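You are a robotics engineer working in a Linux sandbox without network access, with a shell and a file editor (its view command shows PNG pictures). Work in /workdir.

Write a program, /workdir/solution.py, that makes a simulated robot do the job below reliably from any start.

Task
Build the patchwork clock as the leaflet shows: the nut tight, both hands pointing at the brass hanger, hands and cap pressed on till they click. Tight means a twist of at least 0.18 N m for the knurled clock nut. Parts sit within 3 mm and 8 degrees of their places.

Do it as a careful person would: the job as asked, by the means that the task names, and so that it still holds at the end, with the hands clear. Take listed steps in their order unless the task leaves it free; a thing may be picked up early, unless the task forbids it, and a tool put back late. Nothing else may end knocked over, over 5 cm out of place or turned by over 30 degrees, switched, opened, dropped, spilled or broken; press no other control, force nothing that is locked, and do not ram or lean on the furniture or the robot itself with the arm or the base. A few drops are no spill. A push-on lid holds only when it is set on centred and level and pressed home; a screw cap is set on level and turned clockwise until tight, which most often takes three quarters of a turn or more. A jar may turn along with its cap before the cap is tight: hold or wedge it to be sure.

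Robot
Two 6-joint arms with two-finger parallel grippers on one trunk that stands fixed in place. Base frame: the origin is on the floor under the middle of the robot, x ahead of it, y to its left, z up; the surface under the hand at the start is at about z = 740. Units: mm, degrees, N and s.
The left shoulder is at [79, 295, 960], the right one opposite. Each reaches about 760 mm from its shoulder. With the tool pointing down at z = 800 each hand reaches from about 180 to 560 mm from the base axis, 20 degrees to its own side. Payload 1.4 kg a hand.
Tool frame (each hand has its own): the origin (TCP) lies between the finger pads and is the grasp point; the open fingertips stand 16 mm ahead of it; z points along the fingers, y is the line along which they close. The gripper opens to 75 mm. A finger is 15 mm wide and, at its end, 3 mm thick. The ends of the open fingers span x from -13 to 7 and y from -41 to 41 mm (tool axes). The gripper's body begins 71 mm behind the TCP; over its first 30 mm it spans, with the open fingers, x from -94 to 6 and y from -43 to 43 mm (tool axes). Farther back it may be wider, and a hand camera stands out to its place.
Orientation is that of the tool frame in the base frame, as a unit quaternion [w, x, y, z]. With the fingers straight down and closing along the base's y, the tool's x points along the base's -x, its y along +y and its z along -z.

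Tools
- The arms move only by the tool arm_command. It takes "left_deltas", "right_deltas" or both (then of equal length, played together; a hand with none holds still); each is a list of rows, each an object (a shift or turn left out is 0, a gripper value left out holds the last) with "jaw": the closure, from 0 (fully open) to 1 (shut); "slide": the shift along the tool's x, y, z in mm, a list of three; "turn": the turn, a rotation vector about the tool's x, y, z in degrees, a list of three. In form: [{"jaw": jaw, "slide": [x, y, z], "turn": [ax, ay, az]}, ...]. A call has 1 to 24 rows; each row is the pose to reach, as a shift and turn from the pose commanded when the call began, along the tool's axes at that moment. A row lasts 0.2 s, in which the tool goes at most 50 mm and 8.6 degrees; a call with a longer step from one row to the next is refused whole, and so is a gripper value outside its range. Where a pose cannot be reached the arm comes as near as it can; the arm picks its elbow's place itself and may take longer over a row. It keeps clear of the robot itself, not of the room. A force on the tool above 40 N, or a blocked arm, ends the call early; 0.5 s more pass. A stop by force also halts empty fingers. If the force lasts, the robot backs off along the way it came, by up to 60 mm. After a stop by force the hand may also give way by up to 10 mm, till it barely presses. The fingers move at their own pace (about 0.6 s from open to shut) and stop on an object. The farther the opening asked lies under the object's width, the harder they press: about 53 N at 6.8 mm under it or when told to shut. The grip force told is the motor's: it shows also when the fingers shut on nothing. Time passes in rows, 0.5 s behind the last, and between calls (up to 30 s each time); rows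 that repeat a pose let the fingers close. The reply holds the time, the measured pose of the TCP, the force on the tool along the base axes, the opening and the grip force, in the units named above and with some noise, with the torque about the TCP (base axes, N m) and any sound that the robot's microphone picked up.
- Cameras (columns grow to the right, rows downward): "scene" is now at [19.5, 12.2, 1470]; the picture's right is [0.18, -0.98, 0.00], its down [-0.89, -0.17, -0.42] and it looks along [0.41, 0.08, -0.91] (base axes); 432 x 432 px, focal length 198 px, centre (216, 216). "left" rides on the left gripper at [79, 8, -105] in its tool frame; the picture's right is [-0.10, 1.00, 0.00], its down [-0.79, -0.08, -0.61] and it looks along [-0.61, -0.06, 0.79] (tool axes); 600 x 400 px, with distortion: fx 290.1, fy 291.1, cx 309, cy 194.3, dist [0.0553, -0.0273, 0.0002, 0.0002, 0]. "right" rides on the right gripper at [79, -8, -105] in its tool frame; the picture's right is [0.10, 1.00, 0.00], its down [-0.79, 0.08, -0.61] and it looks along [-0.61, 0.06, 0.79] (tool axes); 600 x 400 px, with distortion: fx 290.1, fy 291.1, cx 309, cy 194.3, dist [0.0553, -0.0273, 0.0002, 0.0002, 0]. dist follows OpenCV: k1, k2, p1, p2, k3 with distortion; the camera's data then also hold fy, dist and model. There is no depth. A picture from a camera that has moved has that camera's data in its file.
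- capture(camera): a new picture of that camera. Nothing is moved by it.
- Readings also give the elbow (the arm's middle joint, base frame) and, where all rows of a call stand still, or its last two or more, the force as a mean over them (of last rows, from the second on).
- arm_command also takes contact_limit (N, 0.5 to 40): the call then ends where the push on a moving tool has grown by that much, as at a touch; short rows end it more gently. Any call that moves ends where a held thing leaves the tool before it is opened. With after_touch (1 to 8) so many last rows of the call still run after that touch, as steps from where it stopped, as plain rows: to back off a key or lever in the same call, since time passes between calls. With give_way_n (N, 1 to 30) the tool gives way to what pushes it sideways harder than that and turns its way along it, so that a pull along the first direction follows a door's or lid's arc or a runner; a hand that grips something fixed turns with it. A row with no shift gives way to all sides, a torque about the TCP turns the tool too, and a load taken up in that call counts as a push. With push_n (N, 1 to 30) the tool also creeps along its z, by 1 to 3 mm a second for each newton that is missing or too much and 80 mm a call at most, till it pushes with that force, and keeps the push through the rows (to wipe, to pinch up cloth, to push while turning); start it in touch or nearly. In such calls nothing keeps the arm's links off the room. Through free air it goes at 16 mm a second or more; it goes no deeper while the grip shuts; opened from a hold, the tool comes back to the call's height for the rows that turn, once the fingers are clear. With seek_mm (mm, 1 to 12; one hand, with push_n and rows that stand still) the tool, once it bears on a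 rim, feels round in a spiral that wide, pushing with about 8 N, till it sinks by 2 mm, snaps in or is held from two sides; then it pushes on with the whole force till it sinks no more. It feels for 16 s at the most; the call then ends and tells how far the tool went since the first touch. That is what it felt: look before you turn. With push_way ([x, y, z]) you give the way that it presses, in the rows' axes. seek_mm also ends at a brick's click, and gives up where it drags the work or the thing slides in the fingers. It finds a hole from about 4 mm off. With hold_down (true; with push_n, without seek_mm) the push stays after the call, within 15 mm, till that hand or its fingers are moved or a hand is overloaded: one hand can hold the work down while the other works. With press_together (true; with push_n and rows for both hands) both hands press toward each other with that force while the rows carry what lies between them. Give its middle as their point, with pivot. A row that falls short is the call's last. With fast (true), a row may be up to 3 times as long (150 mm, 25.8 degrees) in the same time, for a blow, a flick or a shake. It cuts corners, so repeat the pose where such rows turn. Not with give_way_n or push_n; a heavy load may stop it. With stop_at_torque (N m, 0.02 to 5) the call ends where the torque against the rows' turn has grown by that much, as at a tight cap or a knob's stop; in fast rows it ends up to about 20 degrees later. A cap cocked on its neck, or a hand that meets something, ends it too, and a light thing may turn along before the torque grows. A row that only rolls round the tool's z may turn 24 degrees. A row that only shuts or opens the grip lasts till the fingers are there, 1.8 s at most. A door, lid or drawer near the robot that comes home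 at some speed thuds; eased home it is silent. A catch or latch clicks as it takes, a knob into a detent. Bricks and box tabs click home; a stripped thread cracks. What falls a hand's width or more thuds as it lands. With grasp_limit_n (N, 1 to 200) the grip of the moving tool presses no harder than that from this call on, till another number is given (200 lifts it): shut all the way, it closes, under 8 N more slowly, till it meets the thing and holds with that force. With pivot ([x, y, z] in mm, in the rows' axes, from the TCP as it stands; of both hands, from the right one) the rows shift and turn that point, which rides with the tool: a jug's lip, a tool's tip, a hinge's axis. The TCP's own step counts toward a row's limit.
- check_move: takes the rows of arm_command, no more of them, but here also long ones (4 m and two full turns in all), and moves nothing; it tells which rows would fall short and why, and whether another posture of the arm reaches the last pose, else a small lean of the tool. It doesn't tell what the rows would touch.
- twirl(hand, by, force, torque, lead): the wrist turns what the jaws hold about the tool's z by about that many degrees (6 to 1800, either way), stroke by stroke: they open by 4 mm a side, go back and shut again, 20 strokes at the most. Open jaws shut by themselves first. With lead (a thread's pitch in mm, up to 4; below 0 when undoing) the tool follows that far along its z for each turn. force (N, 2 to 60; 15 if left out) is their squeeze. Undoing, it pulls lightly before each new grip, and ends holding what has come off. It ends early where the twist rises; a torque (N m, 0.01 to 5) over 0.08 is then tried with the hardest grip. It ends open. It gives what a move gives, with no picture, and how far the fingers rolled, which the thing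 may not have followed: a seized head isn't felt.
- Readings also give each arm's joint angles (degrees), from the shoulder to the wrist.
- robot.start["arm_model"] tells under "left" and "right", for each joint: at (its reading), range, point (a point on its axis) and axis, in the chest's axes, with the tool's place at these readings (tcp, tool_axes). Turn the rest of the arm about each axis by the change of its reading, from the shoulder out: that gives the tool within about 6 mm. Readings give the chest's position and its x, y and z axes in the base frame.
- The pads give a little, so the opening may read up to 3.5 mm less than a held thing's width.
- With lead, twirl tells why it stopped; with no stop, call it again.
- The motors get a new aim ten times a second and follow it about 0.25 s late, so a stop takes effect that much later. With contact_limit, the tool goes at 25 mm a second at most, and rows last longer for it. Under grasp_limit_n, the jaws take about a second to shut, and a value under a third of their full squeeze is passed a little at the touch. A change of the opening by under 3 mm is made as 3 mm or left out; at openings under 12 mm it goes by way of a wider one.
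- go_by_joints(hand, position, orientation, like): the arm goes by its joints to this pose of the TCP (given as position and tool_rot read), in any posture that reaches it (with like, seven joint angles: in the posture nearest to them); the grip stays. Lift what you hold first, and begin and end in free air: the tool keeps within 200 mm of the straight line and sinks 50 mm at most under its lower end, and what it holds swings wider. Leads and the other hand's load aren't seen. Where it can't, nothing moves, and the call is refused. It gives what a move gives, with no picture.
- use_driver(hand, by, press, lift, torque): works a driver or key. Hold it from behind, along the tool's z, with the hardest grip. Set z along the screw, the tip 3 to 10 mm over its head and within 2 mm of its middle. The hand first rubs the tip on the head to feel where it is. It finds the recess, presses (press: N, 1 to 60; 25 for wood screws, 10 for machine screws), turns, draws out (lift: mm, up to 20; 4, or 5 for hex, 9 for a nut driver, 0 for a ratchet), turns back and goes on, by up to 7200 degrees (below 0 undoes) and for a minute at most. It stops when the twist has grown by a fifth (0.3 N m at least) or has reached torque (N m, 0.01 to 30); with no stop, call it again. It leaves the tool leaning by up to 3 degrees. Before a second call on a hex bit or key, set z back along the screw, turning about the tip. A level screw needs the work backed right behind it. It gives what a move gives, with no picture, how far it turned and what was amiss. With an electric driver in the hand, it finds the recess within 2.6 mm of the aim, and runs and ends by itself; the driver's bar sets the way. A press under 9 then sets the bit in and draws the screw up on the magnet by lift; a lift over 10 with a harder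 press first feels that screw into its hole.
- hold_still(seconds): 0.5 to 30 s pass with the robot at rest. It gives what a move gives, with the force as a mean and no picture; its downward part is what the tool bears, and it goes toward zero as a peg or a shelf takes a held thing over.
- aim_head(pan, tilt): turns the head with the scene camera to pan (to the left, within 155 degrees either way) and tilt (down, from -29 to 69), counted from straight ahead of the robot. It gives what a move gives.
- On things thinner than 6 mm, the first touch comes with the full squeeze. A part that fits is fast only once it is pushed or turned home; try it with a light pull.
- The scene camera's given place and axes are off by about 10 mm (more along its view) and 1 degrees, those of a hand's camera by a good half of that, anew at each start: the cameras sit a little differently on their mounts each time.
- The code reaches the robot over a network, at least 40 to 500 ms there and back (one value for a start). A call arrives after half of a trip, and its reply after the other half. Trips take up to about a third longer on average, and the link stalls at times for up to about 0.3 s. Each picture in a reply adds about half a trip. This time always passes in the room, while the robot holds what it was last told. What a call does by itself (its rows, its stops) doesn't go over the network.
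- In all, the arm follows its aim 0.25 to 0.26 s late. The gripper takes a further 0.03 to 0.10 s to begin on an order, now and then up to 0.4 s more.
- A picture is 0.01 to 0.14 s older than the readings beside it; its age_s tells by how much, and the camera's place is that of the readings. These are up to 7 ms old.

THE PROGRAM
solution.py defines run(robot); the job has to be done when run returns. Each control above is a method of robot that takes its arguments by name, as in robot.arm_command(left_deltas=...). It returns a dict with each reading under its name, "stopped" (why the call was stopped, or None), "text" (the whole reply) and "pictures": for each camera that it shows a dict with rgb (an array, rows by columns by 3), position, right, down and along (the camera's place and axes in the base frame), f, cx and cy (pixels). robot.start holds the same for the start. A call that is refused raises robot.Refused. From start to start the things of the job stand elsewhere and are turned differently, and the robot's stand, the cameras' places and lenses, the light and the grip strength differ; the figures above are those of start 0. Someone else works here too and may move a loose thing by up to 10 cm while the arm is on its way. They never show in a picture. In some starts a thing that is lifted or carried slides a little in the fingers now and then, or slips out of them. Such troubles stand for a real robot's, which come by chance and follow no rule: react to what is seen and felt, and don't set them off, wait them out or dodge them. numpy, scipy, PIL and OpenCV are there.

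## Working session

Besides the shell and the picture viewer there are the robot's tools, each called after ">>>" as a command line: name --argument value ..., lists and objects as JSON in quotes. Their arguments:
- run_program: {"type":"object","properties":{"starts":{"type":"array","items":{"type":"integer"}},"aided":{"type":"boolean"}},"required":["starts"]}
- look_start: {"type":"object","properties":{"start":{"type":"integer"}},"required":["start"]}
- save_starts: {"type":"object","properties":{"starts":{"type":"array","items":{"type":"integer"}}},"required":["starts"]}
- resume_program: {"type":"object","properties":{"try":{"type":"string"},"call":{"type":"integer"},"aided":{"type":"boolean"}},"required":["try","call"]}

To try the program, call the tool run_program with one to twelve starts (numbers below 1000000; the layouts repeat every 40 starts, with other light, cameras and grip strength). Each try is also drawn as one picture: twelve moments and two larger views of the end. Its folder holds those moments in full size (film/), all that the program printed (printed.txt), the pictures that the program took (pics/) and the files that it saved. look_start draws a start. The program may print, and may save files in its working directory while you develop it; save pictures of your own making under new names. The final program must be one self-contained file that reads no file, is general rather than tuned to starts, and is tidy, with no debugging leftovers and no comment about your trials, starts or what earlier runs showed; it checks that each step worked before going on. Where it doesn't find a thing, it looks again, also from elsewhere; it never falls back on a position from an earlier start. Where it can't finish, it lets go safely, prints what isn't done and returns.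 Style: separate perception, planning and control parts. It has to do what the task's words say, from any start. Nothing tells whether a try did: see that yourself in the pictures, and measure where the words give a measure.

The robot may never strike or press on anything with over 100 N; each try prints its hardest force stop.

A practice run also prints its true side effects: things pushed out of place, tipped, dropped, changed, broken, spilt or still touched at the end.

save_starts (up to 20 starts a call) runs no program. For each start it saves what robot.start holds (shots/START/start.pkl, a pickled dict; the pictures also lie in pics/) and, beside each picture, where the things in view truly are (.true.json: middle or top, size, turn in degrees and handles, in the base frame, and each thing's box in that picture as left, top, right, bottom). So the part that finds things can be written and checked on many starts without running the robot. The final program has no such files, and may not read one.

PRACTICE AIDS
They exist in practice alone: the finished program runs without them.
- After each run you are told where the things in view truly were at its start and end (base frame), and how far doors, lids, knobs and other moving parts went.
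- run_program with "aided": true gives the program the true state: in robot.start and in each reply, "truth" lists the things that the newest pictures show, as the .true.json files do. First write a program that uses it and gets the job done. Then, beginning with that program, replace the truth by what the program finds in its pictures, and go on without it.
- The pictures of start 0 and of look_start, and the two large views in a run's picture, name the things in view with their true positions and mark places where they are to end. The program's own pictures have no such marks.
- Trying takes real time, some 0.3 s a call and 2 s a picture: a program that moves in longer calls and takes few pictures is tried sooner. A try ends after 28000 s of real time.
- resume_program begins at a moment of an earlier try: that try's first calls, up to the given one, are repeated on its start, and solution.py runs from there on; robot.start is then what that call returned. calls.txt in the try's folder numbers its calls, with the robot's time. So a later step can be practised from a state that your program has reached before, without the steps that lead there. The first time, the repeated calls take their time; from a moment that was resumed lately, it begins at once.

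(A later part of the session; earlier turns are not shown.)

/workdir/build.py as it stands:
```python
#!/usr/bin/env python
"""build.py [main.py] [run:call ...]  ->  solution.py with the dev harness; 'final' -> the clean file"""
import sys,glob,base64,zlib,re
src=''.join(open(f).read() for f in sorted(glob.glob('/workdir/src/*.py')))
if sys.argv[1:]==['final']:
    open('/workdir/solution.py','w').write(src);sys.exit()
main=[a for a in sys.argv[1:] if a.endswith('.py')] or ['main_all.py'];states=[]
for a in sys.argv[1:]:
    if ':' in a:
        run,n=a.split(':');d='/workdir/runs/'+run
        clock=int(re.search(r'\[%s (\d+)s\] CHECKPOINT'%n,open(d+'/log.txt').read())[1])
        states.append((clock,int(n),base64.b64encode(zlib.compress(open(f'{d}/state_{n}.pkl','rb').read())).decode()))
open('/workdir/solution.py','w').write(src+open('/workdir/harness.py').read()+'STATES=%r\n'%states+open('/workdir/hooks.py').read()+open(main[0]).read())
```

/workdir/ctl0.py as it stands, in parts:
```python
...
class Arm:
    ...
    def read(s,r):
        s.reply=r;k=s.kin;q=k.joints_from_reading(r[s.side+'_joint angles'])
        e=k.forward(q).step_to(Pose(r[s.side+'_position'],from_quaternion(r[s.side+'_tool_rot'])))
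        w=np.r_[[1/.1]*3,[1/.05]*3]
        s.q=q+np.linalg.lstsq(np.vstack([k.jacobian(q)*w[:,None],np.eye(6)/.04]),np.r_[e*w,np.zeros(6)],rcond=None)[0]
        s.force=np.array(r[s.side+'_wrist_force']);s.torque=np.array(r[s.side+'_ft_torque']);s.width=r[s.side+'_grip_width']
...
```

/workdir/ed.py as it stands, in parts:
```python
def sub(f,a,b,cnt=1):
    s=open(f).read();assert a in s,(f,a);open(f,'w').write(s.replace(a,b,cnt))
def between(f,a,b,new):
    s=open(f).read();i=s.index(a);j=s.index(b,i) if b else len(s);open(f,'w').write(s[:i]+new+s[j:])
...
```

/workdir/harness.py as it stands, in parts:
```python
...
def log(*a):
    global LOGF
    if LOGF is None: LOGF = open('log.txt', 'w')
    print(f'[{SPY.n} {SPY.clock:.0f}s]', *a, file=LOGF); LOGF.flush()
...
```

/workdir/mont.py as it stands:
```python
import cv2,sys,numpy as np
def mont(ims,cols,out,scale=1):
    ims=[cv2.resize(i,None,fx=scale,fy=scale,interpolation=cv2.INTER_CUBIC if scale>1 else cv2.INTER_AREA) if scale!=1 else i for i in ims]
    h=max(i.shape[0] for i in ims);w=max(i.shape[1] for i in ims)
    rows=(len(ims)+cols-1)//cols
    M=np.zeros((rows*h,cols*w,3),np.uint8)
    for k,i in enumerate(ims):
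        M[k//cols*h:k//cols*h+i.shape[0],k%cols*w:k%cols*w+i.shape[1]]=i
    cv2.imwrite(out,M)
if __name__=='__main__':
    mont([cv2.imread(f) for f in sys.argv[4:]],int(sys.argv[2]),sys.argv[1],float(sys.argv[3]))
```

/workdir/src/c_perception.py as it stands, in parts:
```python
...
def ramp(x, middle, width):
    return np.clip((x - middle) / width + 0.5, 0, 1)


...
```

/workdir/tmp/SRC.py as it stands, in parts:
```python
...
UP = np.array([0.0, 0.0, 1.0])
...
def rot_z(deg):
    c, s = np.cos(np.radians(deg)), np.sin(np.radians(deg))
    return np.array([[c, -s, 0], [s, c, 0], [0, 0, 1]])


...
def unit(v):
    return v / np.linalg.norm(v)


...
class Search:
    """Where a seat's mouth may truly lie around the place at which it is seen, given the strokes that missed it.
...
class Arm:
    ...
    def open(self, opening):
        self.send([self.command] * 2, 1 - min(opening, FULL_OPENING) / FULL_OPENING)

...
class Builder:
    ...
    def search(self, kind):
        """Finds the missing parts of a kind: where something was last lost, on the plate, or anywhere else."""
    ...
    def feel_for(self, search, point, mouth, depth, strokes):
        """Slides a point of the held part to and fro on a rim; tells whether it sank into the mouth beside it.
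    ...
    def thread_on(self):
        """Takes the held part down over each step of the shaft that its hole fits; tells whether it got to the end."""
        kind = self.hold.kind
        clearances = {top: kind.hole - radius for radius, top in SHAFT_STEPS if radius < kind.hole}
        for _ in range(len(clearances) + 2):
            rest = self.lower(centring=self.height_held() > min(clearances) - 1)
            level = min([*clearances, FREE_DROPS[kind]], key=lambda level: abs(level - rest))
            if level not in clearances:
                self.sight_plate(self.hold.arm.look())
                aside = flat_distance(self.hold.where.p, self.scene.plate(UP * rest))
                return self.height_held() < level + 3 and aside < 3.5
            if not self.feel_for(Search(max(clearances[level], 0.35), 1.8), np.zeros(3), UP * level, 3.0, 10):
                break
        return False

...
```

```bash
cd /workdir && cat hooks.py; cat main_all.py; cat harness.py | head -80; grep -n "class Search" -A45 src/d_planning.py
```

```text
def hooks():
    def rel(b): return b.scene.plate.inverse() @ b.hold.where
    def on_seat(b):
        r = rel(b)
        if b.hold.kind.is_petal: r = min(PETAL_SEATS, key=lambda s: np.linalg.norm(s.p - r.p)).inverse() @ r
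        return pz(r)
    def true_rel(b):
        T = getattr(SPY, 'truth', None) or []
        P = [t for t in T if 'plate' in t['name']]
        if not P: return ''
        y = P[0]['yaw'] + 90; P = level_pose([*(np.array(P[0]['centre'][:2]) - 15 * rot_z(y)[:2, 0]), 764], y)
        t = min(T, key=lambda t: np.linalg.norm(np.array(t['centre']) - b.hold.where.p) + 99 * (b.hold.kind.name.split()[0] not in t['name']))
        r = P.inverse() @ level_pose(np.array(t['centre']) - UP * t['size'][2] / 2, t['yaw'] + 90)
        if b.hold.kind.is_hand: r = r @ Pose([-(b.hold.kind.radius - 9) / 2, 0, 0])
        if b.hold.kind.is_petal: r = min(PETAL_SEATS, key=lambda s: np.linalg.norm(s.p - r.p)).inverse() @ r
        return f'TRUE {r.p.round(1)} {r.yaw:.0f} tilt {t["tilt"]}'
    wrap_('Builder', 'take_stock', None, lambda r, c, b: (log('offsets', [a.kin.offsets for a in b.arms], 'plate', b.scene.plate.p, b.scene.plate.yaw), [log(' part', p.kind.name, p.pose.p, round(p.pose.yaw)) for p in b.scene.loose]))
    wrap_(None, 'plan_carry', lambda *a, **k: (checkpoint(B, 'plan ' + (a[2][0].kind.name if a[2] else '-')), time.process_time())[1],
          lambda r, c, *a, **k: log('PLAN', r and (r.part.kind.name, r.start.arm.side, 'lean', r.start.grip.lean, 'exact', r.start.grip.exact, 'cramp %.0f' % r.start.cramp, 'from', r.part.pose.p, 'to', r.end.pose.p, 'seat' if r.seat else 'RELAY', 'q', r.start.q.round(), r.end.q.round()), '%.1fs' % (time.process_time() - c)))
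    wrap_('Builder', 'sight_part', lambda b, arm, part: part.pose, lambda r, c, b, arm, part: log(' sight', c.step_to(r)))
    wrap_('Hold', 'measure', None, lambda r, c, h, v, *a, **k: log('  hold', pz(h.tool_for(Pose()).inverse().inverse() @ h.grip.tool.inverse()), 'ag %.2f' % h.agreement, 'w', h.arm.opening))
    wrap_('Builder', 'sight_plate', lambda b, *a, **k: b.scene.plate, lambda r, c, b, *a, **k: log('  plate', c.step_to(b.scene.plate), *((on_seat(b), true_rel(b)) if b.hold and not b.hold.kind.is_petal else ())))
    wrap_('Builder', 'observe', None, lambda r, c, b, *a, **k: log(' on seat', on_seat(b), true_rel(b)))
    wrap_('Arm', 'can_reach', None, lambda r, c, *a, **k: log('  can_reach', r))
    wrap_('Arm', 'step', lambda a, t, w: a.reading.copy(), lambda r, c, a, t, w: log('   step', *[f'J{j+1}{"+" if w[j] > 0 else "-"} want {t[j]:.2f} got {a.reading[j] - c[j]:.2f} (bias {a.bias[j]:.2f} lag {a.step_lag[j]:.2f})' for j in np.flatnonzero(w)], 'others %.2f' % abs((a.reading - c)[w == 0]).max()))
    wrap_('Arm', 'poise', lambda *a: SPY.n, lambda r, c, a, p, place, *x: log('  poised in', SPY.n - c, a.misses(p, place)[[0, 3]], 'gap %.1f' % (a.tool(p)[2] - place[2])))
    wrap_('Search', 'next_stroke', None, lambda r, c, s, o, h, *a: log(' STROKE from', o, 'to', s.end[:2], 'handy', h[:2]))
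    wrap_('Arm', 'drag', lambda a, *x: a.reading.copy(), lambda r, c, a, p, sh, f: log('   drag pull %.1f' % f, 'moved', a.reading - c))
    wrap_('Arm', 'line', None, lambda r, c, a, goal, *x, **k: log('   line miss', goal.step_to(a.tool), 'F', a.force))
    wrap_('Arm', 'sink', None, lambda r, c, a, p, h, *x, **k: log('  sink left %.2f' % (a.tool(p)[2] - h), B.hold and on_seat(B)))
    wrap_('Arm', 'squeeze', None, lambda r, c, a, f: log(' squeeze', a.opening))
    wrap_('Builder', 'travel', None, lambda r, c, b, a, goal, *x, **k: log('  travel miss', a.side, goal.step_to(a.tool)))
    for n in ('pick', 'set_down', 'fit_petal', 'thread_on', 'release', 'fit_on_shaft', 'free_hands', 'search', 'inspect', 'review_plate', 'sweep', 'slide_plate', 'pull_in', 'uncover', 'look_around', 'set_hand', 'tighten', 'press_on'):
        wrap_('Builder', n, lambda b, *a, n=n, **k: (log(n.upper()), n.startswith('fit') and checkpoint(b, n)), None)
    wrap_(None, 'find_strays', None, lambda r, c, v, k, *a: log(' STRAYS', k.name, [(p.p, round(p.tilt), round(p.yaw)) for p in r]))
    wrap_('Builder', 'carry')
    wrap_(None, 'plan_pull', None, lambda r, c, s, a, p: log('PULL', p.kind.name, p.pose.p, r and (r[0].side, r[0].kin.inverse(r[1]).round(), r[2].round())))
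    wrap_('Arm', 'wipe', lambda a, p, *x: a.tool(p), lambda r, c, a, p, *x: log('WIPED from', c, 'to', a.tool(p), 'F', a.force))
    wrap_('Builder', 'feel_for', lambda b, s, p, m, d, n: log('FEEL', b.hold.kind.name, 'mouth z %.1f depth %.1f' % (m[2], d)), lambda r, c, b, s, p, m, *x: log('FELT', r, b.scene.plate.inverse()(b.hold.where(p)) - m, true_rel(b)))
    wrap_('Arm', 'wiggle', lambda a, p, f: a.tool(p), lambda r, c, a, p, f: log('   wiggle moved', B.scene.plate.R.T @ (a.tool(p) - c), 'F', a.force))
    wrap_('Arm', 'get_in_step', None, lambda r, c, a: log('   in step', a.side))
    wrap_('Builder', 'lower', None, lambda r, c, b, **k: log('LOWERED', on_seat(b), true_rel(b)))
    wrap_('Hold', 'correct_height', None, lambda r, c, h, e: log('  corrected %.2f' % e))
    wrap_('Arm', 'press', None, lambda r, c, a, p, f, *x, **k: log('PRESS', f[2], 'F', a.force, 'at', B.scene.plate.inverse()(a.tool(p)), 'lead %.0f' % (a.kin.forward(a.command).p - a.kin.forward(a.reading).p)[2], 'w', a.opening))
    wrap_('Builder', 'tighten', lambda b: checkpoint(b, 'tighten'))
    wrap_('Builder', 'press_on', lambda b, k: checkpoint(b, 'press_on ' + k.name))
    wrap_('Builder', 'snug_up', None, lambda r, c, b, a, m: log('SNUG', r, '%.2f' % a.twist_felt))
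    wrap_('Builder', 'calibrate', None, lambda r, c, b, v: log('CALIBRATE', r))
    wrap_('Arm', 'twist', None, lambda r, c, a, p, ang, push=0, **k: push and log('TWIST', ang, push, 'J6 defl %.2f' % (a.command - a.slack)[5], 'T', a.torque, 'F', a.force, 'w', a.opening, 'at', B.scene.plate.inverse()(a.tool(p))))
    wrap_('Builder', 'grip_on_shaft', None, lambda r, c, b, st, f: log('GRIP', b.scene.plate.inverse()(st.arm.tool(r)), 'yaw %.1f' % b.scene.plate.yaw, tr('plate', 'd clock nut')))
    wrap_('Builder', 'shows_seated', None, lambda r, c, b, s, kind, *a, **k: log(' SEATED', kind.name, r, len(s), b.scene.skews.get(kind, '')))
    wrap_(None, 'fit_part', None, lambda r, c, v, kind, start, *a, **k: log('    fit', kind.name, fz(r), (start.inverse() @ r.pose).p, to_rotvec(start.R.T @ r.pose.R)))
    wrap_(None, 'fit_plate', None, lambda r, c, *a, **k: log('    fit plate', fz(r)) if B.scene.loose or B.scene.built else None)
HOOKS.append(hooks)
_run = run
def run(robot):
    global SPY, B, STATE
    _, STATE_N, STATE = min(STATES, key=lambda s: abs(s[0] - robot.start.get('clock', 0))) if STATES and robot.start.get('clock', 1) > 0.5 else (0, 0, None)
    SPY = Spy(robot, STATE_N); install(); t = time.process_time()
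    try:
        if STATE:
            B = load_state(zlib.decompress(base64.b64decode(STATE)), SPY)
            log('RESUMED', robot.start.get('clock'))
        else:
            B = Builder(SPY)
        main(B)
    except Exception:
        log(traceback.format_exc()); print(traceback.format_exc()[-200:])
    try: checkpoint(B, 'end')
    except Exception as e: print('no checkpoint', e)
    print('calls', SPY.n, 'clock', SPY.clock, 'cpu %.0f' % (time.process_time() - t))
def tr(*names): return [(t['centre'], t['yaw'], t['tilt']) for n in names for t in getattr(SPY, 'truth', []) if n in t['name']]
LIMIT = 1700
def main(b):
    try:
        if not STATE: b.take_stock()
        b.build()
    except Trouble as e: print('stopping:', e)
    b.withdraw()
    print(b.report()[:60], b.scene.skews and {k.name[:4]: round(v, 1) for k, v in b.scene.skews.items()})
    if b.scene.plate is not None:
        b.look_around(b.scene.level_plate.p, 2)
        b.withdraw()


# ======================================================================== DEV HARNESS
import pickle, io, base64, time, functools, traceback, re, os, zlib
np.set_printoptions(precision=2, suppress=True, linewidth=220)
LOGF = None
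def log(*a):
    global LOGF
    if LOGF is None: LOGF = open('log.txt', 'w')
    print(f'[{SPY.n} {SPY.clock:.0f}s]', *a, file=LOGF); LOGF.flush()
class Spy:
    def __init__(s, robot, n=0):
        s.truth = []; s.limit = globals().get('LIMIT', 1300)
        s.robot, s.start, s.Refused, s.n, s.pics, s.clock = robot, robot.start, robot.Refused, n, 0, 0
        s.f = open('replies.pkl', 'wb'); s.keep(('start', {}, robot.start)); s.last = robot.start
    def keep(s, item):
        name, kw, r = item
        r = dict(r); r['pictures'] = {c: {**p, 'rgb': cv2.imencode('.png', p['rgb'], [cv2.IMWRITE_PNG_COMPRESSION, 1])[1]} for c, p in r.get('pictures', {}).items()}
        pickle.dump((s.n, name, kw, r), s.f); s.f.flush()
    def __getattr__(s, name):
        f = getattr(s.robot, name)
        def call(**kw):
            if s.n > s.limit: raise RuntimeError('call limit')
            try: r = f(**kw)
            except s.Refused as e:
                log('REFUSED', name, e); raise
            s.n += 1; s.clock = r.get('clock', s.clock); s.keep((name, kw, r)); s.last = r
            if r.get('truth'): s.truth = r['truth']
            extra = [l for l in r['text'].splitlines() if not re.match(r'^(clock|left_|right_|chest|head pan|stops so far|pictures?\b|\w+ joints allow)', l.strip()) and l.strip()]
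            if name != 'capture' and (extra or r['stopped']): log('  TEXT', name, r['stopped'], ' | '.join(extra)[:400])
            return r
        return call
def _shared():
    d = {}
    for i, k in enumerate(KINDS):
        d['K%d' % i] = k
        for j, g in enumerate(GRIPS[k]): d['G%d_%d' % (i, j)] = g
        for j, g in enumerate(PINCHES[k]): d['P%d_%d' % (i, j)] = g
    for i, s in enumerate(PETAL_SEATS): d['S%d' % i] = s
    for k, s in globals().get('SEATS', {}).items():
        for j, t in enumerate(s):
            if not k.is_petal: d['T%s%d' % (k.name, j)] = t
    return d
def dump_state(b):
    ids = {id(v): k for k, v in _shared().items() if k[0] not in 'GP'}; ids[id(SPY)] = 'robot'
    for k, v in globals().items():
        if isinstance(v, type) and v.__module__ == Pose.__module__: ids[id(v)] = 'C' + k
    class P(pickle.Pickler):
        def persistent_id(s, o): return ids.get(id(o))
    f = io.BytesIO(); P(f, 2).dump(b); return f.getvalue()
def load_state(data, robot=None):
    d = _shared(); d['robot'] = robot
    class U(pickle.Unpickler):
        def persistent_load(s, k): return globals()[k[1:]] if k[0] == 'C' else d.get(k, GRIPS[PETALS[0]][0])
    b = U(io.BytesIO(data)).load()
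    for k, v in vars(Scene()).items(): vars(b.scene).setdefault(k, v)
    vars(b).setdefault('in_doubt', False)
    if b.scene.spread.shape[1] == 2: b.scene.spread = np.c_[b.scene.spread[2:], np.full(len(b.scene.spread[2:]), 740.)]
    for a in b.arms: vars(a.kin).setdefault('foot', Pose())
    return b
def checkpoint(b, tag=''):
    open('state_%d.pkl' % SPY.n, 'wb').write(dump_state(b)); log('CHECKPOINT', SPY.n, tag)
def wrap_(owner, name, before=None, after=None):
    g = globals(); f = g.get(name) if owner is None else getattr(g.get(owner), name, None)
    if f is None: return
    @functools.wraps(f)
    def w(*a, **k):
        c = before(*a, **k) if before else None
        try: r = f(*a, **k)
        except Trouble as e:
            if not getattr(e, 'told', 0): e.told = 1; log('TROUBLE in', name, e)
            raise
        if after: after(r, c, *a, **k)
        return r
    if owner is None: g[name] = w
    else: setattr(g[owner], name, w)
def pz(p): return f'{p.p} rv{to_rotvec(p.R)}'
def fz(f): return f'ag {f.agreement:.2f} n {f.points} vis {f.visible:.2f}'
def install():
    for line in HOOKS: line()
522:class Search:
523-    """Where a seat's mouth may truly lie around the place at which it is seen, given the strokes that missed it.
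524-
525-    clearance: by how much the mouth is wider than what goes into it, a side; span: how far out the strokes end.
526-    """
527-
528-    def __init__(self, clearance, span):
529-        steps = np.linspace(-3, 3, 41)
530-        self.spots = np.array([[x, y] for x in steps for y in steps])
531-        self.clearance, self.span = clearance, span
532-        self.odds = 1 / (1 + np.square(self.spots).sum(1) / 1.5) ** 3
533-        self.pull = 1.2                                 # the friction (N) that a stroke has to overcome
534-        self.start = self.end = None
535-
536-    def passed(self, start, end):
537-        """How surely a stroke finds the mouth, for each place where it may lie."""
538-        stroke = (end - start)[:2]
539-        along = np.clip((self.spots - start[:2]) @ stroke / (stroke @ stroke + 1e-6), 0, 1)
540-        return ramp(self.clearance - np.linalg.norm(start[:2] + np.outer(along, stroke) - self.spots, axis=1), 0, 0.8)
541-
542-    def next_stroke(self, here, handy):
543-        """The best shift from where the last stroke has ended; strokes along the handy way go the truest."""
544-        def promise(end):
545-            stroke = (end - here)[:2]
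546-            return (self.odds @ self.passed(here, end)) * (1 + abs(stroke @ handy[:2]) / (np.linalg.norm(stroke) + 1))
547-
548-        if self.start is not None:
549-            self.odds *= 1 - 0.75 * self.passed(self.start, here)
550-            shortfall = (self.end - here)[:2] @ (self.end - self.start)[:2] / flat_distance(self.end, self.start)
551-            self.pull = np.clip(self.pull + 0.15 * shortfall, 0.4, 2.6)
552-        self.start, self.end = here, max((self.span * rot_z(angle)[:, 0] for angle in range(0, 360, 8)), key=promise)
553-        return (self.end - here)[:2]
554-
555-
556-def view_poses(scene, arm, target, distances, count):
557-    """Tool poses, with their joints, from which a point shows in the free upper part of the picture.
558-
559-    For each distance, so many of those that look down on it the most steeply.
560-    """
561-    kin, chosen = arm.kin, []
562-    for distance in distances:
563-        found = []
564-        for lean, roll, aside, sight in itertools.product(range(-20, 51, 10), range(-90, 91, 30), range(-40, 41, 20),
565-                                                          SIGHT_LINES):
566-            R = rot_z(bearing(target - kin.base)) @ rot_x(aside) @ rot_y(-lean) @ rot_z(roll) @ TOOL_DOWN
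567-            tool = Pose(target - R @ (distance * sight + arm.mount.p), R)
```

```bash
cd /workdir && W=220 ./lg 042_start56 "LOWERED|FEEL|FELT|STROKE|wiggle|corrected|on seat|TEXT|sink|  plate" 1200 1255 | cut -c1-200
```

```text
[1200 2538s] plate [ 3.8 0.55 -0.39 -0.34 -0.25 0.41] [-3.99 0.58 68.62] rv[ 0.49 0.02 -0.25] TRUE [-13.4 -0.1 29.5] 1 tilt 0
[1200 2538s] on seat [-3.98 0.43 68.53] rv[ 0.35 0.79 -1.73] TRUE [-13.4 -0.1 29.5] 1 tilt 0
[1202 2541s] plate [ 0.09 0.17 0.13 0.03 -0.07 0.02] [-0.91 -0.49 60.59] rv[-0.23 -0.02 -0.13] TRUE [-13.4 -0.1 29.5] 1 tilt 0
[1202 2541s] on seat [-0.93 -0.26 60.6 ] rv[-0.15 -0.03 -0.34] TRUE [-13.4 -0.1 29.5] 1 tilt 0
[1204 2543s] plate [ 0.12 0.16 -0.24 -0.02 0.03 0.02] [-0.37 -0.93 55.56] rv[-0.33 -0.34 0.18] TRUE [-13.4 -0.1 29.5] 1 tilt 0
[1204 2543s] on seat [-0.68 -0.75 55.56] rv[-0.4 -0.53 0.02] TRUE [-13.4 -0.1 29.5] 1 tilt 0
[1206 2548s] LOWERED [ 2.75 -1.92 50.08] rv[-0.8 -1.45 -0.24] TRUE [-13.4 -0.1 29.5] 1 tilt 0
[1206 2548s] FEEL minute hand mouth z 50.5 depth 3.0
[1207 2552s] wiggle moved [-0.19 0.22 -0.48] F [-5.2 1. 8.9]
[1208 2552s] plate [-0.19 0.02 -0.55 0.05 0.07 -0.12] [ 2.7 -1.68 50.15] rv[-0.79 -1.38 -0.1 ] TRUE [-13.4 -0.1 29.5] 1 tilt 0
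[1208 2552s] corrected 0.35
[1208 2552s] STROKE from [ 2.41 -1.67 -0. ] to [-0.9 1.56] handy [0.56 0.83]
[1210 2557s] wiggle moved [ 0.68 -1.1 -0.44] F [-3.7 1.4 8.7]
[1211 2557s] plate [-0.14 -0.56 0.07 -0. 0.01 -0.11] [-3.97 3.52 50.31] rv[0.24 0.38 0.11] TRUE [22.7 24.1 20. ] -133 tilt 0
[1211 2557s] STROKE from [-3.97 3.52 -0.19] to [ 0.79 -1.62] handy [0.56 0.83]
[1213 2563s] wiggle moved [-0.48 0.64 -0.55] F [-3.2 2.1 8.2]
[1214 2563s] plate [-0.66 -1.03 0.08 -0.07 -0.02 -0.15] [-3.72 3.28 50.37] rv[0.34 0.5 0.1 ] TRUE [22.7 24.1 20. ] -133 tilt 0
[1214 2563s] STROKE from [-3.72 3.28 -0.13] to [ 0.79 -1.62] handy [0.56 0.83]
[1216 2569s] wiggle moved [-0.19 0.92 -0.54] F [-2. 0.5 8.9]
[1217 2569s] plate [-0.02 0. 0.02 0.01 -0.02 0.01] [-3.27 2.5 50.34] rv[ 0.62 0.14 -0.23] TRUE [22.7 24.1 20. ] -133 tilt 0
[1217 2569s] STROKE from [-3.27 2.5 -0.16] to [ 0.79 -1.62] handy [0.56 0.83]
[1219 2574s] wiggle moved [-0.67 1.46 -5.48] F [-0.9 -0.4 6.9]
[1219 2574s] FELT True [ 0.1 -0.42 -5.11] TRUE [22.7 24.1 20. ] -133 tilt 0
[1220 2576s] LOWERED [ 0.41 -0.44 45.46] rv[ 0.52 -0.6 -0.53] TRUE [22.7 24.1 20. ] -133 tilt 0
[1220 2576s] FEEL minute hand mouth z 45.5 depth 3.0
[1221 2580s] wiggle moved [-0.28 0.09 -0.47] F [-0.8 1.2 10.1]
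[1222 2580s] plate [ 0.07 -0.09 -0.11 0.01 0.04 0.04] [ 0.04 -0.25 45.1 ] rv[ 0.69 -0.41 -0.54] TRUE [22.7 24.1 20. ] -133 tilt 0
[1222 2580s] corrected 0.40
[1222 2580s] STROKE from [-0.28 -0.24 -0. ] to [1.2 1.34] handy [0.56 0.83]
[1224 2585s] wiggle moved [-0.64 -0.44 -0.22] F [-3. 1.5 9. ]
[1225 2585s] plate [ 0.98 1.24 0.2 0. -0.07 0.12] [-0.28 -0.18 45.49] rv[ 0.51 -0.26 -0.41] TRUE [22.7 24.1 20. ] -133 tilt 0
[1225 2585s] STROKE from [-0.28 -0.18 -0.01] to [1.2 1.34] handy [0.56 0.83]
[1227 2591s] wiggle moved [-1.29 -0.89 -0.4 ] F [-2.8 0.9 8.4]
[1228 2591s] plate [-0.26 -0.4 -0.19 0.07 0.01 -0.03] [-0.1 0.31 45.47] rv[ 0.53 -0.11 -0.32] TRUE [22.7 24.1 20. ] -133 tilt 0
[1228 2591s] STROKE from [-0.1 0.31 -0.03] to [ 0.31 -1.77] handy [0.56 0.83]
[1230 2596s] wiggle moved [-0.11 1.03 -0.64] F [-2.5 1.9 9.5]
[1231 2596s] plate [-0.46 -1.22 -0.07 -0.06 0.05 -0.14] [-0.49 -0.57 45.44] rv[ 0.65 -0.22 -0.57] TRUE [22.7 24.1 20. ] -133 tilt 0
[1231 2596s] STROKE from [-0.49 -0.57 -0.06] to [1.53 0.95] handy [0.57 0.83]
[1233 2602s] wiggle moved [-1.69 -1.27 -0.28] F [-3.6 1.8 8.1]
[1234 2602s] plate [0.08 0.9 0.24 0.05 0.02 0.05] [-0.45 -0.54 45.42] rv[ 0.66 -0.18 -0.54] TRUE [22.7 24.1 20. ] -133 tilt 0
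[1234 2602s] STROKE from [-0.45 -0.54 -0.08] to [1.53 0.95] handy [0.56 0.83]
[1236 2608s] wiggle moved [-0.92 -0.4 -0.44] F [-0.8 -0.5 8.5]
[1237 2608s] plate [ 0.93 0.91 -0.1 -0.05 -0.03 0.21] [-0.45 -0.43 45.44] rv[ 0.49 0.06 -0.4 ] TRUE [22.7 24.1 20. ] -133 tilt 0
[1237 2608s] STROKE from [-0.45 -0.43 -0.06] to [1.64 0.73] handy [0.56 0.83]
[1239 2614s] wiggle moved [-1.24 -0.52 -0.67] F [-4.4 1.1 8.4]
[1240 2614s] plate [ 0.01 -0.09 -0.35 -0. -0.04 -0.12] [-0.23 0.38 45.54] rv[ 0.25 0.4 -0.01] TRUE [23.7 24. 20. ] -133 tilt 0
[1240 2614s] STROKE from [-0.23 0.38 0.04] to [ 1.01 -1.49] handy [0.56 0.83]
[1242 2619s] wiggle moved [-0.21 1.73 -0.38] F [-0.7 0.3 9.1]
[1243 2619s] plate [-0.6 -1.13 0.48 -0.09 0.03 -0.12] [-0.17 0.25 45.46] rv[ 0.33 0.5 -0.05] TRUE [23.7 24. 20. ] -133 tilt 0
[1243 2619s] STROKE from [-0.17 0.25 -0.04] to [1.78 0.25] handy [0.56 0.83]
[1245 2625s] wiggle moved [-1.38 -0.26 -0.48] F [-3.8 1.2 8.5]
[1246 2625s] plate [ 0.49 0.95 -0.18 0.1 0.04 0.13] [-0.15 0.33 45.41] rv[ 0.25 0.55 -0.01] TRUE [23.7 24. 20. ] -133 tilt 0
[1246 2625s] STROKE from [-0.15 0.33 -0.09] to [ 1.01 -1.49] handy [0.56 0.83]
[1248 2631s] wiggle moved [-0.46 1.49 -0.66] F [-1.5 1.9 9.7]
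[1249 2631s] plate [-0.79 -1.3 -0.04 -0.04 0. -0.09] [-0.21 0.2 45.47] rv[ 0.39 0.58 -0.09] TRUE [22.7 24.1 20. ] -133 tilt 0
[1249 2631s] STROKE from [-0.21 0.2 -0.03] to [1.8 0. ] handy [0.56 0.83]
[1251 2636s] wiggle moved [-2.03 -0.81 -0.65] F [0.7 0.1 9.5]
[1252 2636s] plate [ 0.42 0.71 -0.05 0.07 -0.03 -0.03] [-0.22 0.2 45.45] rv[ 0.39 0.57 -0.07] TRUE [22.7 24.1 20. ] -133 tilt 0
[1252 2636s] FELT False [-0.22 0.2 -0.05] TRUE [22.7 24.1 20. ] -133 tilt 0
```

```bash
cd /workdir && W=220 ./lg 042_start56 "LOWERED|FEEL|FELT|STROKE|wiggle|corrected|on seat|TEXT|sink|PRESS" 1490 1530 | cut -c1-200; cat zoom.py | head -40
```

```text
[1493 3114s] on seat [ 2.81 0.82 67.02] rv[-0.83 0.81 0.72] TRUE [-13.4 -0.1 29.5] 1 tilt 0
[1495 3116s] on seat [ 1.4 0.06 59.12] rv[-0.14 -0.67 -0.22] TRUE [-13.4 -0.1 29.5] 1 tilt 0
[1497 3119s] on seat [-0.43 -0.58 54.64] rv[ 0.24 -1.01 -1.45] TRUE [-13.4 -0.1 29.5] 1 tilt 0
[1499 3124s] LOWERED [ 1.32 -0.05 50.4 ] rv[-0.03 -1.21 -1.58] TRUE [-13.4 -0.1 29.5] 1 tilt 0
[1499 3124s] FEEL minute hand mouth z 50.5 depth 3.0
[1500 3127s] wiggle moved [-0.12 0.32 -0.36] F [-0.4 -0.4 11.5]
[1501 3127s] corrected -0.29
[1501 3127s] STROKE from [ 0.52 -1.09 0. ] to [0.31 1.77] handy [0.56 0.83]
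[1503 3133s] wiggle moved [-0.22 -0.97 -0.52] F [-2.3 1.1 9.5]
[1504 3133s] STROKE from [ 0.51 0.68 -0.17] to [-1.29 -1.25] handy [0.55 0.83]
[1506 3138s] wiggle moved [ 0.64 1.37 -0.75] F [-1.6 0.9 9.3]
[1507 3138s] STROKE from [ 0.24 0.35 -0.18] to [-1.46 -1.06] handy [0.55 0.83]
[1509 3144s] wiggle moved [ 1.2 1.18 -3.93] F [-1.4 1.7 6.7]
[1509 3144s] FELT True [-2.98 -0.66 -5.31] TRUE [22.3 24.5 20. ] -132 tilt 0
[1510 3146s] LOWERED [-1.59 0.35 45.25] rv[ 0.36 -0.1 -2.27] TRUE [22.3 24.5 20. ] -132 tilt 0
[1510 3146s] FEEL minute hand mouth z 45.5 depth 3.0
[1511 3150s] wiggle moved [-0.37 -0.1 -0.13] F [-0.9 0.6 9.6]
[1512 3150s] corrected 0.45
[1512 3150s] STROKE from [-3.16 -0.55 -0. ] to [1.73 0.5 ] handy [0.56 0.83]
[1514 3155s] wiggle moved [-1.31 -0.26 -6.78] F [ 2.5 -2.1 5.9]
[1514 3155s] FELT True [-1.68 -0.43 -6.55] TRUE [22.3 24.5 20. ] -132 tilt 0
[1515 3157s] LOWERED [-1.38 -0.45 38.86] rv[ 0.38 0.19 -2.42] TRUE [22.3 24.5 20. ] -132 tilt 0
[1519 3162s] PRESS -8.0 F [0.71 0.04 6.92] at [-2.96 -0.95 37.58] lead -15 w 15.6
[1520 3163s] PRESS -13.0 F [-0.57 0.96 12.54] at [-3.11 -0.8 36.99] lead -23 w 15.6
[1521 3165s] PRESS -18.0 F [ 1.05 -0.28 17.92] at [-3.01 -0.33 36.53] lead -31 w 15.6
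[1522 3167s] PRESS -23.0 F [-0.26 -0.28 23.04] at [-3.32 0.34 35.99] lead -39 w 15.6
[1523 3168s] TEXT arm_command None heard: snap
[1523 3168s] PRESS -28.0 F [-0.15 -0.39 26.98] at [-4.9 2.29 33.19] lead -44 w 15.6
[1524 3171s] PRESS -3.0 F [ 0.27 -0.67 7.15] at [-2.14 -0.18 36.55] lead -10 w 15.6
"""zoom.py run:call[,call] ... [-l colour] : crops round the fingers, optionally with a likeness map"""
from dev import *
args=sys.argv[1:];col=None;box=(200,90,440,290)
if '-l' in args: i=args.index('-l');col=args[i+1];del args[i:i+2]
if '-b' in args: i=args.index('-b');box=eval(args[i+1]);del args[i:i+2]
ims=[];sc=400/(box[2]-box[0])
for a in args:
    run,ns=a.split(':');R=replies(run)
    for n in map(int,ns.split(',')):
        while not R[n].get('pictures'): n+=1
        b=state_before(run,max(n,min(checkpoints(run))));side=list(R[n]['pictures'])[0];v=view_of(b.arms[side=='right'],R[n])
        cut=lambda im:cv2.resize(np.ascontiguousarray(im[box[1]:box[3],box[0]:box[2]]),None,fx=sc,fy=sc,interpolation=cv2.INTER_CUBIC)
        im=cut((np.clip(v.rgb/1.3,0,1)**.7*255).astype(np.uint8)[...,::-1]);cv2.putText(im,f'{run[4:]} {n}',(3,14),0,.5,(0,0,255));ims.append(im)
        if col: ims.append(cut(np.dstack([(v.likeness(col)*255).astype(np.uint8)]*3)))
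while len(ims)%4: ims.append(ims[0]*0)
cv2.imwrite('tmp/a.png',np.vstack([np.hstack(ims[k:k+4]) for k in range(0,len(ims),4)]))
```

```bash
cd /workdir && cat > tstall.py <<'EOF'
import re,glob,numpy as np,collections
num=lambda s:np.array([float(x) for x in s.split()])
stats=collections.defaultdict(list)
for f in sorted(glob.glob('runs/04[0-2]_start*/log.txt')):
    cur=None
    for l in open(f):
        m=re.search(r'FEEL (.*) mouth z ([\d.]+)',l)
        if m: cur=dict(kind=m[1],z=float(m[2]),s=[]); continue
        if cur is None: continue
        m=re.search(r'STROKE from \[(.*?)\] to \[(.*?)\]',l)
        if m: cur['s'].append((num(m[1])[:2],num(m[2])))
        m=re.search(r'FELT (\w+) \[(.*?)\]',l)
        if m:
            cur['ok']=m[1]=='True';cur['end']=num(m[2]);cur['f']=f.split('/')[1]
            if 'petal' not in cur['kind']: stats[cur['kind'],cur['z']].append(cur)
            cur=None
for k,v in sorted(stats.items()):
    print(k,len(v),'strokes',[len(c['s']) if c['ok'] else 'X%d'%len(c['s']) for c in v])
np.set_printoptions(precision=1,suppress=True)
for k,v in sorted(stats.items()):
  if k[1]<50:
    for c in v:
        if len(c['s'])>=4: print(k,c['f'],c['ok'],' '.join('(%.1f,%.1f)>[%.1f,%.1f]'%(*a,*b) for a,b in c['s']),'END',c['end'])
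EOF
python tstall.py
```

```text
('cap', 50.5) 26 strokes [3, 8, 10, 3, 3, 3, 1, 2, 3, 4, 3, 5, 3, 5, 4, 1, 3, 3, 4, 1, 0, 3, 2, 9, 'X10', 2]
('hour hand', 37.5) 15 strokes [2, 9, 2, 2, 1, 1, 2, 4, 3, 2, 1, 2, 1, 5, 2]
('hour hand', 45.5) 7 strokes [1, 2, 2, 3, 1, 1, 2]
('hour hand', 50.5) 4 strokes [1, 3, 1, 2]
('medallion', 28.7) 11 strokes [2, 1, 1, 1, 0, 1, 1, 2, 4, 3, 1]
('medallion', 37.5) 3 strokes [3, 'X0', 4]
('minute hand', 45.5) 35 strokes [6, 3, 3, 1, 5, 1, 'X10', 'X10', 2, 2, 3, 2, 2, 1, 'X10', 2, 3, 'X10', 'X10', 1, 1, 2, 1, 4, 'X10', 'X10', 'X10', 'X10', 'X10', 'X10', 'X10', 'X10', 'X10', 1, 8]
('minute hand', 50.5) 24 strokes [3, 1, 1, 1, 1, 1, 3, 3, 3, 2, 2, 1, 1, 3, 1, 4, 3, 4, 3, 0, 1, 1, 3, 1]
('nut', 28.7) 8 strokes [2, 2, 3, 2, 0, 1, 1, 1]
('nut', 37.5) 4 strokes [1, 3, 1, 1]
('nut', 45.5) 2 strokes [1, 1]
('hour hand', 37.5) 041_start10 True (-0.1,-0.6)>[0.6,1.7] (-0.1,-0.5)>[0.6,1.7] (0.1,1.1)>[0.6,-1.7] (0.3,0.7)>[-1.3,-1.2] (-0.9,-1.0)>[1.6,0.7] (-0.1,-0.4)>[1.6,0.7] (-0.1,-0.3)>[1.7,0.5] (0.5,-0.1)>[-1.8,0.1] (-1.8,1.1)>[1.0,-1.5] END [-0.7  0.  -7.9]
('hour hand', 37.5) 042_start40 True (1.8,-0.5)>[-1.8,0.1] (-0.8,0.4)>[0.8,-1.6] (-0.7,0.2)>[1.5,0.9] (-0.2,0.5)>[0.1,-1.8] END [ 0.9 -2.4 -7.9]
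('hour hand', 37.5) 042_start54 True (-0.3,-0.9)>[1.2,1.3] (1.0,1.9)>[-1.5,-1.1] (0.8,1.5)>[-1.5,-1.1] (-0.4,-0.6)>[1.8,0.2] (2.1,1.3)>[-1.8,-0.1] END [-1.5 -0.3 -7.5]
('medallion', 28.7) 042_start51 True (1.6,-0.6)>[-1.8,0.4] (-1.6,1.6)>[0.8,-1.6] (-1.6,1.6)>[0.8,-1.6] (-1.4,1.4)>[0.8,-1.6] END [ -0.5   1.6 -14.8]
('medallion', 37.5) 042_start56 True (1.1,0.1)>[-0.9,-1.6] (0.2,-1.1)>[0.8,1.6] (0.4,-0.8)>[0.3,1.8] (0.5,-0.7)>[-0.2,1.8] END [-7.4  6.1 -7.6]
('minute hand', 45.5) 041_start1 True (-1.5,-0.7)>[1.7,0.5] (0.2,0.4)>[0.3,-1.8] (0.2,-0.0)>[-1.3,1.2] (-0.0,0.1)>[0.6,-1.7] (0.0,-0.1)>[0.8,-1.6] (0.4,-1.0)>[-1.3,1.2] END [-2.9  0.6 -7.2]
('minute hand', 45.5) 041_start14 True (0.4,0.8)>[-1.3,-1.2] (0.4,0.8)>[-1.3,-1.2] (-0.2,-0.4)>[1.8,0.0] (2.3,-0.1)>[-1.8,0.4] (1.9,-0.1)>[-1.8,0.4] END [-0.5 -0.8 -7.4]
('minute hand', 45.5) 041_start17 False (-0.5,0.1)>[1.7,-0.5] (-0.4,0.1)>[1.7,-0.5] (0.0,0.0)>[1.5,-0.9] (0.3,-0.3)>[-0.7,1.7] (-0.1,0.6)>[1.7,-0.5] (0.1,0.1)>[1.7,-0.5] (0.1,0.1)>[1.7,-0.5] (0.1,0.1)>[1.7,-0.5] (0.1,0.1)>[1.7,-0.5] (0.1,0.1)>[-1.6,-0.8] END [-1.1 -1.7 -0. ]
('minute hand', 45.5) 041_start17 False (-1.9,0.4)>[1.7,-0.5] (-0.1,0.1)>[1.5,-0.9] (0.2,-0.1)>[-0.9,1.6] (-0.0,0.2)>[1.5,-0.9] (0.2,-0.2)>[-0.9,1.6] (-0.1,0.3)>[1.7,-0.5] (-0.1,0.3)>[1.7,-0.5] (-0.1,0.3)>[1.7,-0.5] (-0.1,0.2)>[1.7,-0.5] (-0.1,0.3)>[1.7,-0.5] END [-0.1  0.3 -0. ]
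('minute hand', 45.5) 042_start43 False (0.5,-0.5)>[-1.5,1.1] (0.4,-0.3)>[-1.5,1.1] (-0.1,0.2)>[-1.8,0.1] (-1.6,-1.0)>[1.6,0.7] (0.4,0.5)>[-1.6,0.8] (-1.7,-0.9)>[1.7,-0.5] (0.5,-0.4)>[-1.1,1.4] (-0.2,1.0)>[1.8,-0.2] (0.6,-0.2)>[-1.6,0.8] (-1.7,0.7)>[0.8,-1.6] END [ 0.2 -1.1 -0. ]
('minute hand', 45.5) 042_start45 False (-0.3,-0.4)>[1.2,1.3] (-0.2,-0.3)>[1.2,1.3] (0.4,0.8)>[-1.6,-0.8] (-0.8,-0.3)>[1.8,0.2] (-0.1,-0.2)>[1.7,0.5] (0.1,-0.0)>[1.8,0.2] (0.2,-0.0)>[1.7,0.5] (0.2,0.3)>[0.3,-1.8] (0.0,-0.1)>[1.8,0.2] (-0.0,-0.0)>[1.8,0.0] END [ 0.1 -0.   0. ]
('minute hand', 45.5) 042_start45 False (0.0,1.9)>[-0.2,-1.8] (-0.1,1.4)>[-0.2,-1.8] (-0.1,-0.0)>[1.5,0.9] (0.1,0.1)>[-1.3,-1.2] (-1.1,-0.3)>[1.8,0.0] (-0.3,-0.1)>[1.7,0.5] (0.1,0.2)>[-0.2,-1.8] (0.0,0.1)>[0.1,-1.8] (-0.0,0.1)>[0.1,-1.8] (0.0,0.1)>[-0.2,-1.8] END [-0.3  0.1 -0.1]
('minute hand', 45.5) 042_start51 True (1.0,0.8)>[-1.5,-1.1] (-1.0,-0.5)>[1.8,0.2] (-0.7,-0.6)>[1.7,0.5] (-0.2,-0.5)>[0.6,1.7] END [ 0.4  0.9 -7.4]
('minute hand', 45.5) 042_start56 False (-1.4,1.7)>[1.0,-1.5] (-1.4,1.5)>[1.0,-1.5] (-1.1,1.0)>[1.0,-1.5] (-0.5,-0.0)>[1.6,0.7] (-0.5,0.0)>[1.6,0.7] (-0.5,-0.1)>[1.6,0.7] (-0.1,0.5)>[0.6,-1.7] (-0.4,-0.1)>[1.7,0.5] (-0.3,-0.0)>[1.8,0.2] (-0.3,0.3)>[1.8,0.0] END [-0.3  0.3  0.1]
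('minute hand', 45.5) 042_start56 False (-1.0,-0.1)>[1.7,0.5] (-0.7,-0.1)>[1.6,0.7] (-0.7,-0.1)>[1.6,0.7] (-0.7,-0.1)>[1.6,0.7] (-0.6,-0.1)>[1.6,0.7] (-0.4,0.8)>[0.8,-1.6] (-0.8,-0.1)>[1.7,0.5] (-0.7,-0.1)>[1.7,0.5] (-0.7,-0.1)>[1.7,0.5] (-0.7,-0.0)>[1.8,0.2] END [-0.7 -0.1 -0. ]
('minute hand', 45.5) 042_start56 False (-2.0,1.4)>[1.6,-0.7] (-0.8,0.4)>[1.8,-0.2] (-0.6,0.4)>[1.8,-0.2] (-0.6,0.4)>[1.8,-0.2] (-0.6,0.4)>[1.8,-0.2] (-0.6,0.5)>[1.0,-1.5] (-0.6,0.5)>[1.0,-1.5] (-0.6,0.4)>[1.8,-0.2] (-0.6,0.4)>[1.8,-0.2] (-0.8,0.6)>[1.0,-1.5] END [-0.7  0.5 -0.1]
('minute hand', 45.5) 042_start56 False (-0.5,0.6)>[0.6,-1.7] (-0.8,0.6)>[1.0,-1.5] (-0.7,0.2)>[1.8,0.0] (-0.8,0.3)>[1.8,-0.2] (-0.8,0.3)>[1.8,-0.2] (-0.8,0.3)>[1.8,-0.2] (-0.8,0.3)>[1.8,-0.2] (-0.8,0.4)>[1.8,-0.2] (-0.8,0.3)>[1.8,-0.2] (-0.8,0.3)>[1.8,-0.2] END [-0.8  0.3 -0. ]
('minute hand', 45.5) 042_start56 False (-0.3,-0.2)>[1.2,1.3] (-0.3,-0.2)>[1.2,1.3] (-0.1,0.3)>[0.3,-1.8] (-0.5,-0.6)>[1.5,0.9] (-0.5,-0.5)>[1.5,0.9] (-0.5,-0.4)>[1.6,0.7] (-0.2,0.4)>[1.0,-1.5] (-0.2,0.2)>[1.8,0.2] (-0.1,0.3)>[1.0,-1.5] (-0.2,0.2)>[1.8,0.0] END [-0.2  0.2 -0.1]
('minute hand', 45.5) 042_start56 False (-0.1,0.1)>[1.4,1.2] (0.0,0.4)>[-0.4,-1.8] (-0.4,-0.5)>[1.6,0.7] (-0.3,-0.3)>[1.6,0.7] (-0.3,-0.3)>[1.6,0.7] (-0.0,0.4)>[0.8,-1.6] (-0.4,-0.6)>[1.7,0.5] (-0.3,-0.3)>[1.7,0.5] (-0.3,-0.2)>[1.7,0.5] (-0.1,0.4)>[1.0,-1.5] END [-0.1  0.3 -0. ]
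('minute hand', 45.5) 042_start56 False (-0.6,0.1)>[1.7,0.5] (0.1,0.2)>[-0.4,-1.8] (-0.3,-0.6)>[1.4,1.2] (-0.1,-0.3)>[1.4,1.2] (0.0,0.5)>[0.8,-1.6] (-0.3,-0.6)>[1.6,0.7] (-0.3,-0.4)>[1.7,0.5] (0.1,0.4)>[1.0,-1.5] (-0.6,-0.5)>[1.8,0.2] (-0.4,-0.6)>[1.7,0.5] END [-0.2 -0.3 -0.1]
('minute hand', 45.5) 042_start56 False (-2.5,0.2)>[1.8,0.0] (-0.6,-0.7)>[1.2,1.3] (-0.3,-0.4)>[1.2,1.3] (0.1,0.2)>[0.3,-1.8] (-0.4,-0.8)>[1.4,1.2] (-0.2,-0.6)>[1.4,1.2] (0.0,0.2)>[1.0,-1.5] (-0.3,-0.7)>[1.6,0.7] (-0.3,-0.5)>[1.6,0.7] (-0.3,-0.5)>[1.6,0.7] END [-0.   0.3  0.2]
('minute hand', 45.5) 042_start56 False (-2.6,0.3)>[1.8,0.0] (-1.6,-0.0)>[1.8,0.2] (-0.8,-0.2)>[1.6,0.7] (-0.7,-0.2)>[1.6,0.7] (-0.8,-0.4)>[1.5,0.9] (-0.7,-0.3)>[1.5,0.9] (-0.7,-0.2)>[1.6,0.7] (-0.8,-0.2)>[1.6,0.7] (-0.8,-0.2)>[1.6,0.7] (-0.8,-0.2)>[1.6,0.7] END [-0.8 -0.3  0.2]
('minute hand', 45.5) 042_start57 True (-0.2,-1.7)>[0.1,1.8] (-0.0,-0.9)>[-0.4,1.8] (-0.0,-0.2)>[-1.3,1.2] (-0.8,0.8)>[1.7,-0.5] (0.4,-0.4)>[-0.2,1.8] (0.1,0.4)>[1.8,-0.2] (0.2,0.3)>[-1.7,-0.6] (-1.1,-1.7)>[1.6,0.7] END [ 1.1 -1.3 -7.6]
```

```bash
cd /workdir && cp -r src src_045 && cat ed.py && grep -n "def ramp" -A4 src/*.py && grep -n "def unit" -A4 src/*.py && python - <<'EOF'
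from ed import *
between
EOF
```

```text
def sub(f,a,b,cnt=1):
    s=open(f).read();assert a in s,(f,a);open(f,'w').write(s.replace(a,b,cnt))
def between(f,a,b,new):
    s=open(f).read();i=s.index(a);j=s.index(b,i) if b else len(s);open(f,'w').write(s[:i]+new+s[j:])
A,B,C,D,E,F=['/workdir/src/'+n for n in ('a_geometry.py','b_shapes.py','c_perception.py','d_planning.py','e_control.py','f_task.py')]
src/c_perception.py:11:def ramp(x, middle, width):
src/c_perception.py-12-    return np.clip((x - middle) / width + 0.5, 0, 1)
src/c_perception.py-13-
src/c_perception.py-14-
src/c_perception.py-15-def sample(image, uv):
src/a_geometry.py:61:def unit(v):
src/a_geometry.py-62-    return v / np.linalg.norm(v)
src/a_geometry.py-63-
src/a_geometry.py-64-
src/a_geometry.py-65-def bearing(v):
```

```bash
cd /workdir && python - <<'EOF'
from ed import *
between(D,'class Search:','def view_poses','''class Search:
    """Where a seat's mouth may truly lie around the place at which it is seen, given the strokes that missed it.

    clearance: by how much the mouth is wider than what goes into it, a side; span: how far out the strokes end;
    play: how far from the mouth the part can get, where a thinner piece of the shaft is already in its hole.
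    """

    def __init__(self, clearance, span, play=None):
        steps = np.linspace(-3, 3, 41)
        self.spots = np.array([[x, y] for x in steps for y in steps])
        self.clearance, self.span, self.play = clearance, span, play
        self.odds = 1 / (1 + np.square(self.spots).sum(1) / 1.5) ** 3
        self.middle = np.zeros(3)                       # the strokes end on a circle around this
        self.pull = 1.2                                 # the friction (N) that a stroke has to overcome
        self.start = self.end = None

    def passed(self, start, end):
        """How surely a stroke finds the mouth, for each place where it may lie."""
        stroke = (end - start)[:2]
        along = np.clip((self.spots - start[:2]) @ stroke / (stroke @ stroke + 1e-6), 0, 1)
        return ramp(self.clearance - np.linalg.norm(start[:2] + np.outer(along, stroke) - self.spots, axis=1), 0, 0.8)

    def mind_wall(self, here, way, shortfall):
        """The mouth lies within the play, and likely that far back if the stroke was cut short."""
        ahead = self.spots - here[:2]
        self.odds *= 1 - 0.7 * ramp(np.linalg.norm(ahead, axis=1), self.play + 0.4, 0.6)
        self.odds *= 1 - 0.65 * ramp(shortfall, 1.0, 0.8) * ramp(ahead @ way, -0.4 * self.play, 0.8)
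        self.middle[:2] = self.odds @ self.spots / self.odds.sum()

    def next_stroke(self, here, handy):
        """The best shift from where the last stroke has ended; strokes along the handy way go the truest."""
        def promise(end):
            stroke = (end - here)[:2]
            return (self.odds @ self.passed(here, end)) * (1 + abs(stroke @ handy[:2]) / (np.linalg.norm(stroke) + 1))

        if self.start is not None:
            self.odds *= 1 - 0.75 * self.passed(self.start, here)
            way = unit((self.end - self.start)[:2])
            shortfall = (self.end - here)[:2] @ way
            self.pull = np.clip(self.pull + 0.15 * shortfall, 0.4, 2.6)
            if self.play:
                self.mind_wall(here, way, shortfall)
        ends = (self.middle + self.span * rot_z(angle)[:, 0] for angle in range(0, 360, 8))
        self.start, self.end = here, max(ends, key=promise)
        return (self.end - here)[:2]


''')
sub(F,'''            if not self.feel_for(Search(max(clearances[level], 0.35), 1.8), np.zeros(3), UP * level, 3.0, 10):
''','''            play = min((clearance for top, clearance in clearances.items() if top > level), default=None)
            if not self.feel_for(Search(max(clearances[level], 0.35), 1.8, play), np.zeros(3), UP * level, 3.0, 10):
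''')
EOF
cat > tsearch.py <<'EOF'
from dev import *
rng=np.random.default_rng(0)
def trial(c,play,use,stall):
    s=Search(0.35,1.8,play if use else None)
    r=play*np.sqrt(rng.random());a=rng.random()*6.28
    p=c+r*np.array([np.cos(a),np.sin(a)])
    if np.linalg.norm(p-c)<.4: return 0
    for n in range(1,11):
        sh=s.next_stroke(np.r_[p+rng.normal(0,.1,2),0],np.array([.56,.83,0]))
        gain=0.1 if rng.random()<stall else rng.normal(.9,.35)
        d=sh*max(gain,0)+rng.normal(0,.35,2)*min(1,max(gain,0)+.2)
        for k in range(30):
            p=p+d/30
            if np.linalg.norm(p-c)<.42: return n
            if np.linalg.norm(p-c)>play: p=p-d/30*.6;p=c+(p-c)*min(1,play/np.linalg.norm(p-c))
    return 11
for bias in (0,.5,1,1.5,2.2):
  for stall in (.15,.4):
    out=[]
    for use in (0,1):
        rng=np.random.default_rng(1)
        R=[trial(bias*np.array([np.cos(a),np.sin(a)]),1.35,use,stall) for a in np.linspace(0,6.28,150)]
        out.append('mean %.1f fail %.2f'%(np.mean(R),np.mean(np.array(R)>10)))
    print(bias,stall,out)
EOF
python tsearch.py
```

```text
0 0.15 ['mean 1.1 fail 0.00', 'mean 1.2 fail 0.00']
0 0.4 ['mean 1.4 fail 0.00', 'mean 1.4 fail 0.00']
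0.5 0.15 ['mean 1.5 fail 0.00', 'mean 1.6 fail 0.00']
0.5 0.4 ['mean 2.1 fail 0.00', 'mean 2.2 fail 0.01']
1 0.15 ['mean 3.9 fail 0.13', 'mean 3.0 fail 0.00']
1 0.4 ['mean 5.5 fail 0.25', 'mean 4.3 fail 0.09']
1.5 0.15 ['mean 8.4 fail 0.75', 'mean 4.9 fail 0.05']
1.5 0.4 ['mean 8.0 fail 0.69', 'mean 5.8 fail 0.21']
2.2 0.15 ['mean 8.4 fail 0.75', 'mean 4.6 fail 0.02']
2.2 0.4 ['mean 7.8 fail 0.69', 'mean 5.4 fail 0.15']
```

```bash
cd /workdir && python lint.py | grep -v "unused local"; ./build.py main_all.py && python -c "import ast;ast.parse(open('solution.py').read())" && ls runs | tail -30 | tr '\n' ' '
```

```text
unused: []
unknown attrs: []
040_start3 040_start5 040_start9 041_start1 041_start10 041_start12 041_start13 041_start14 041_start15 041_start17 041_start18 041_start19 041_start3 041_start5 041_start9 042_start40 042_start42 042_start43 042_start44 042_start45 042_start46 042_start47 042_start48 042_start51 042_start54 042_start56 042_start57 043_start42 044_start42 045_start42 
```

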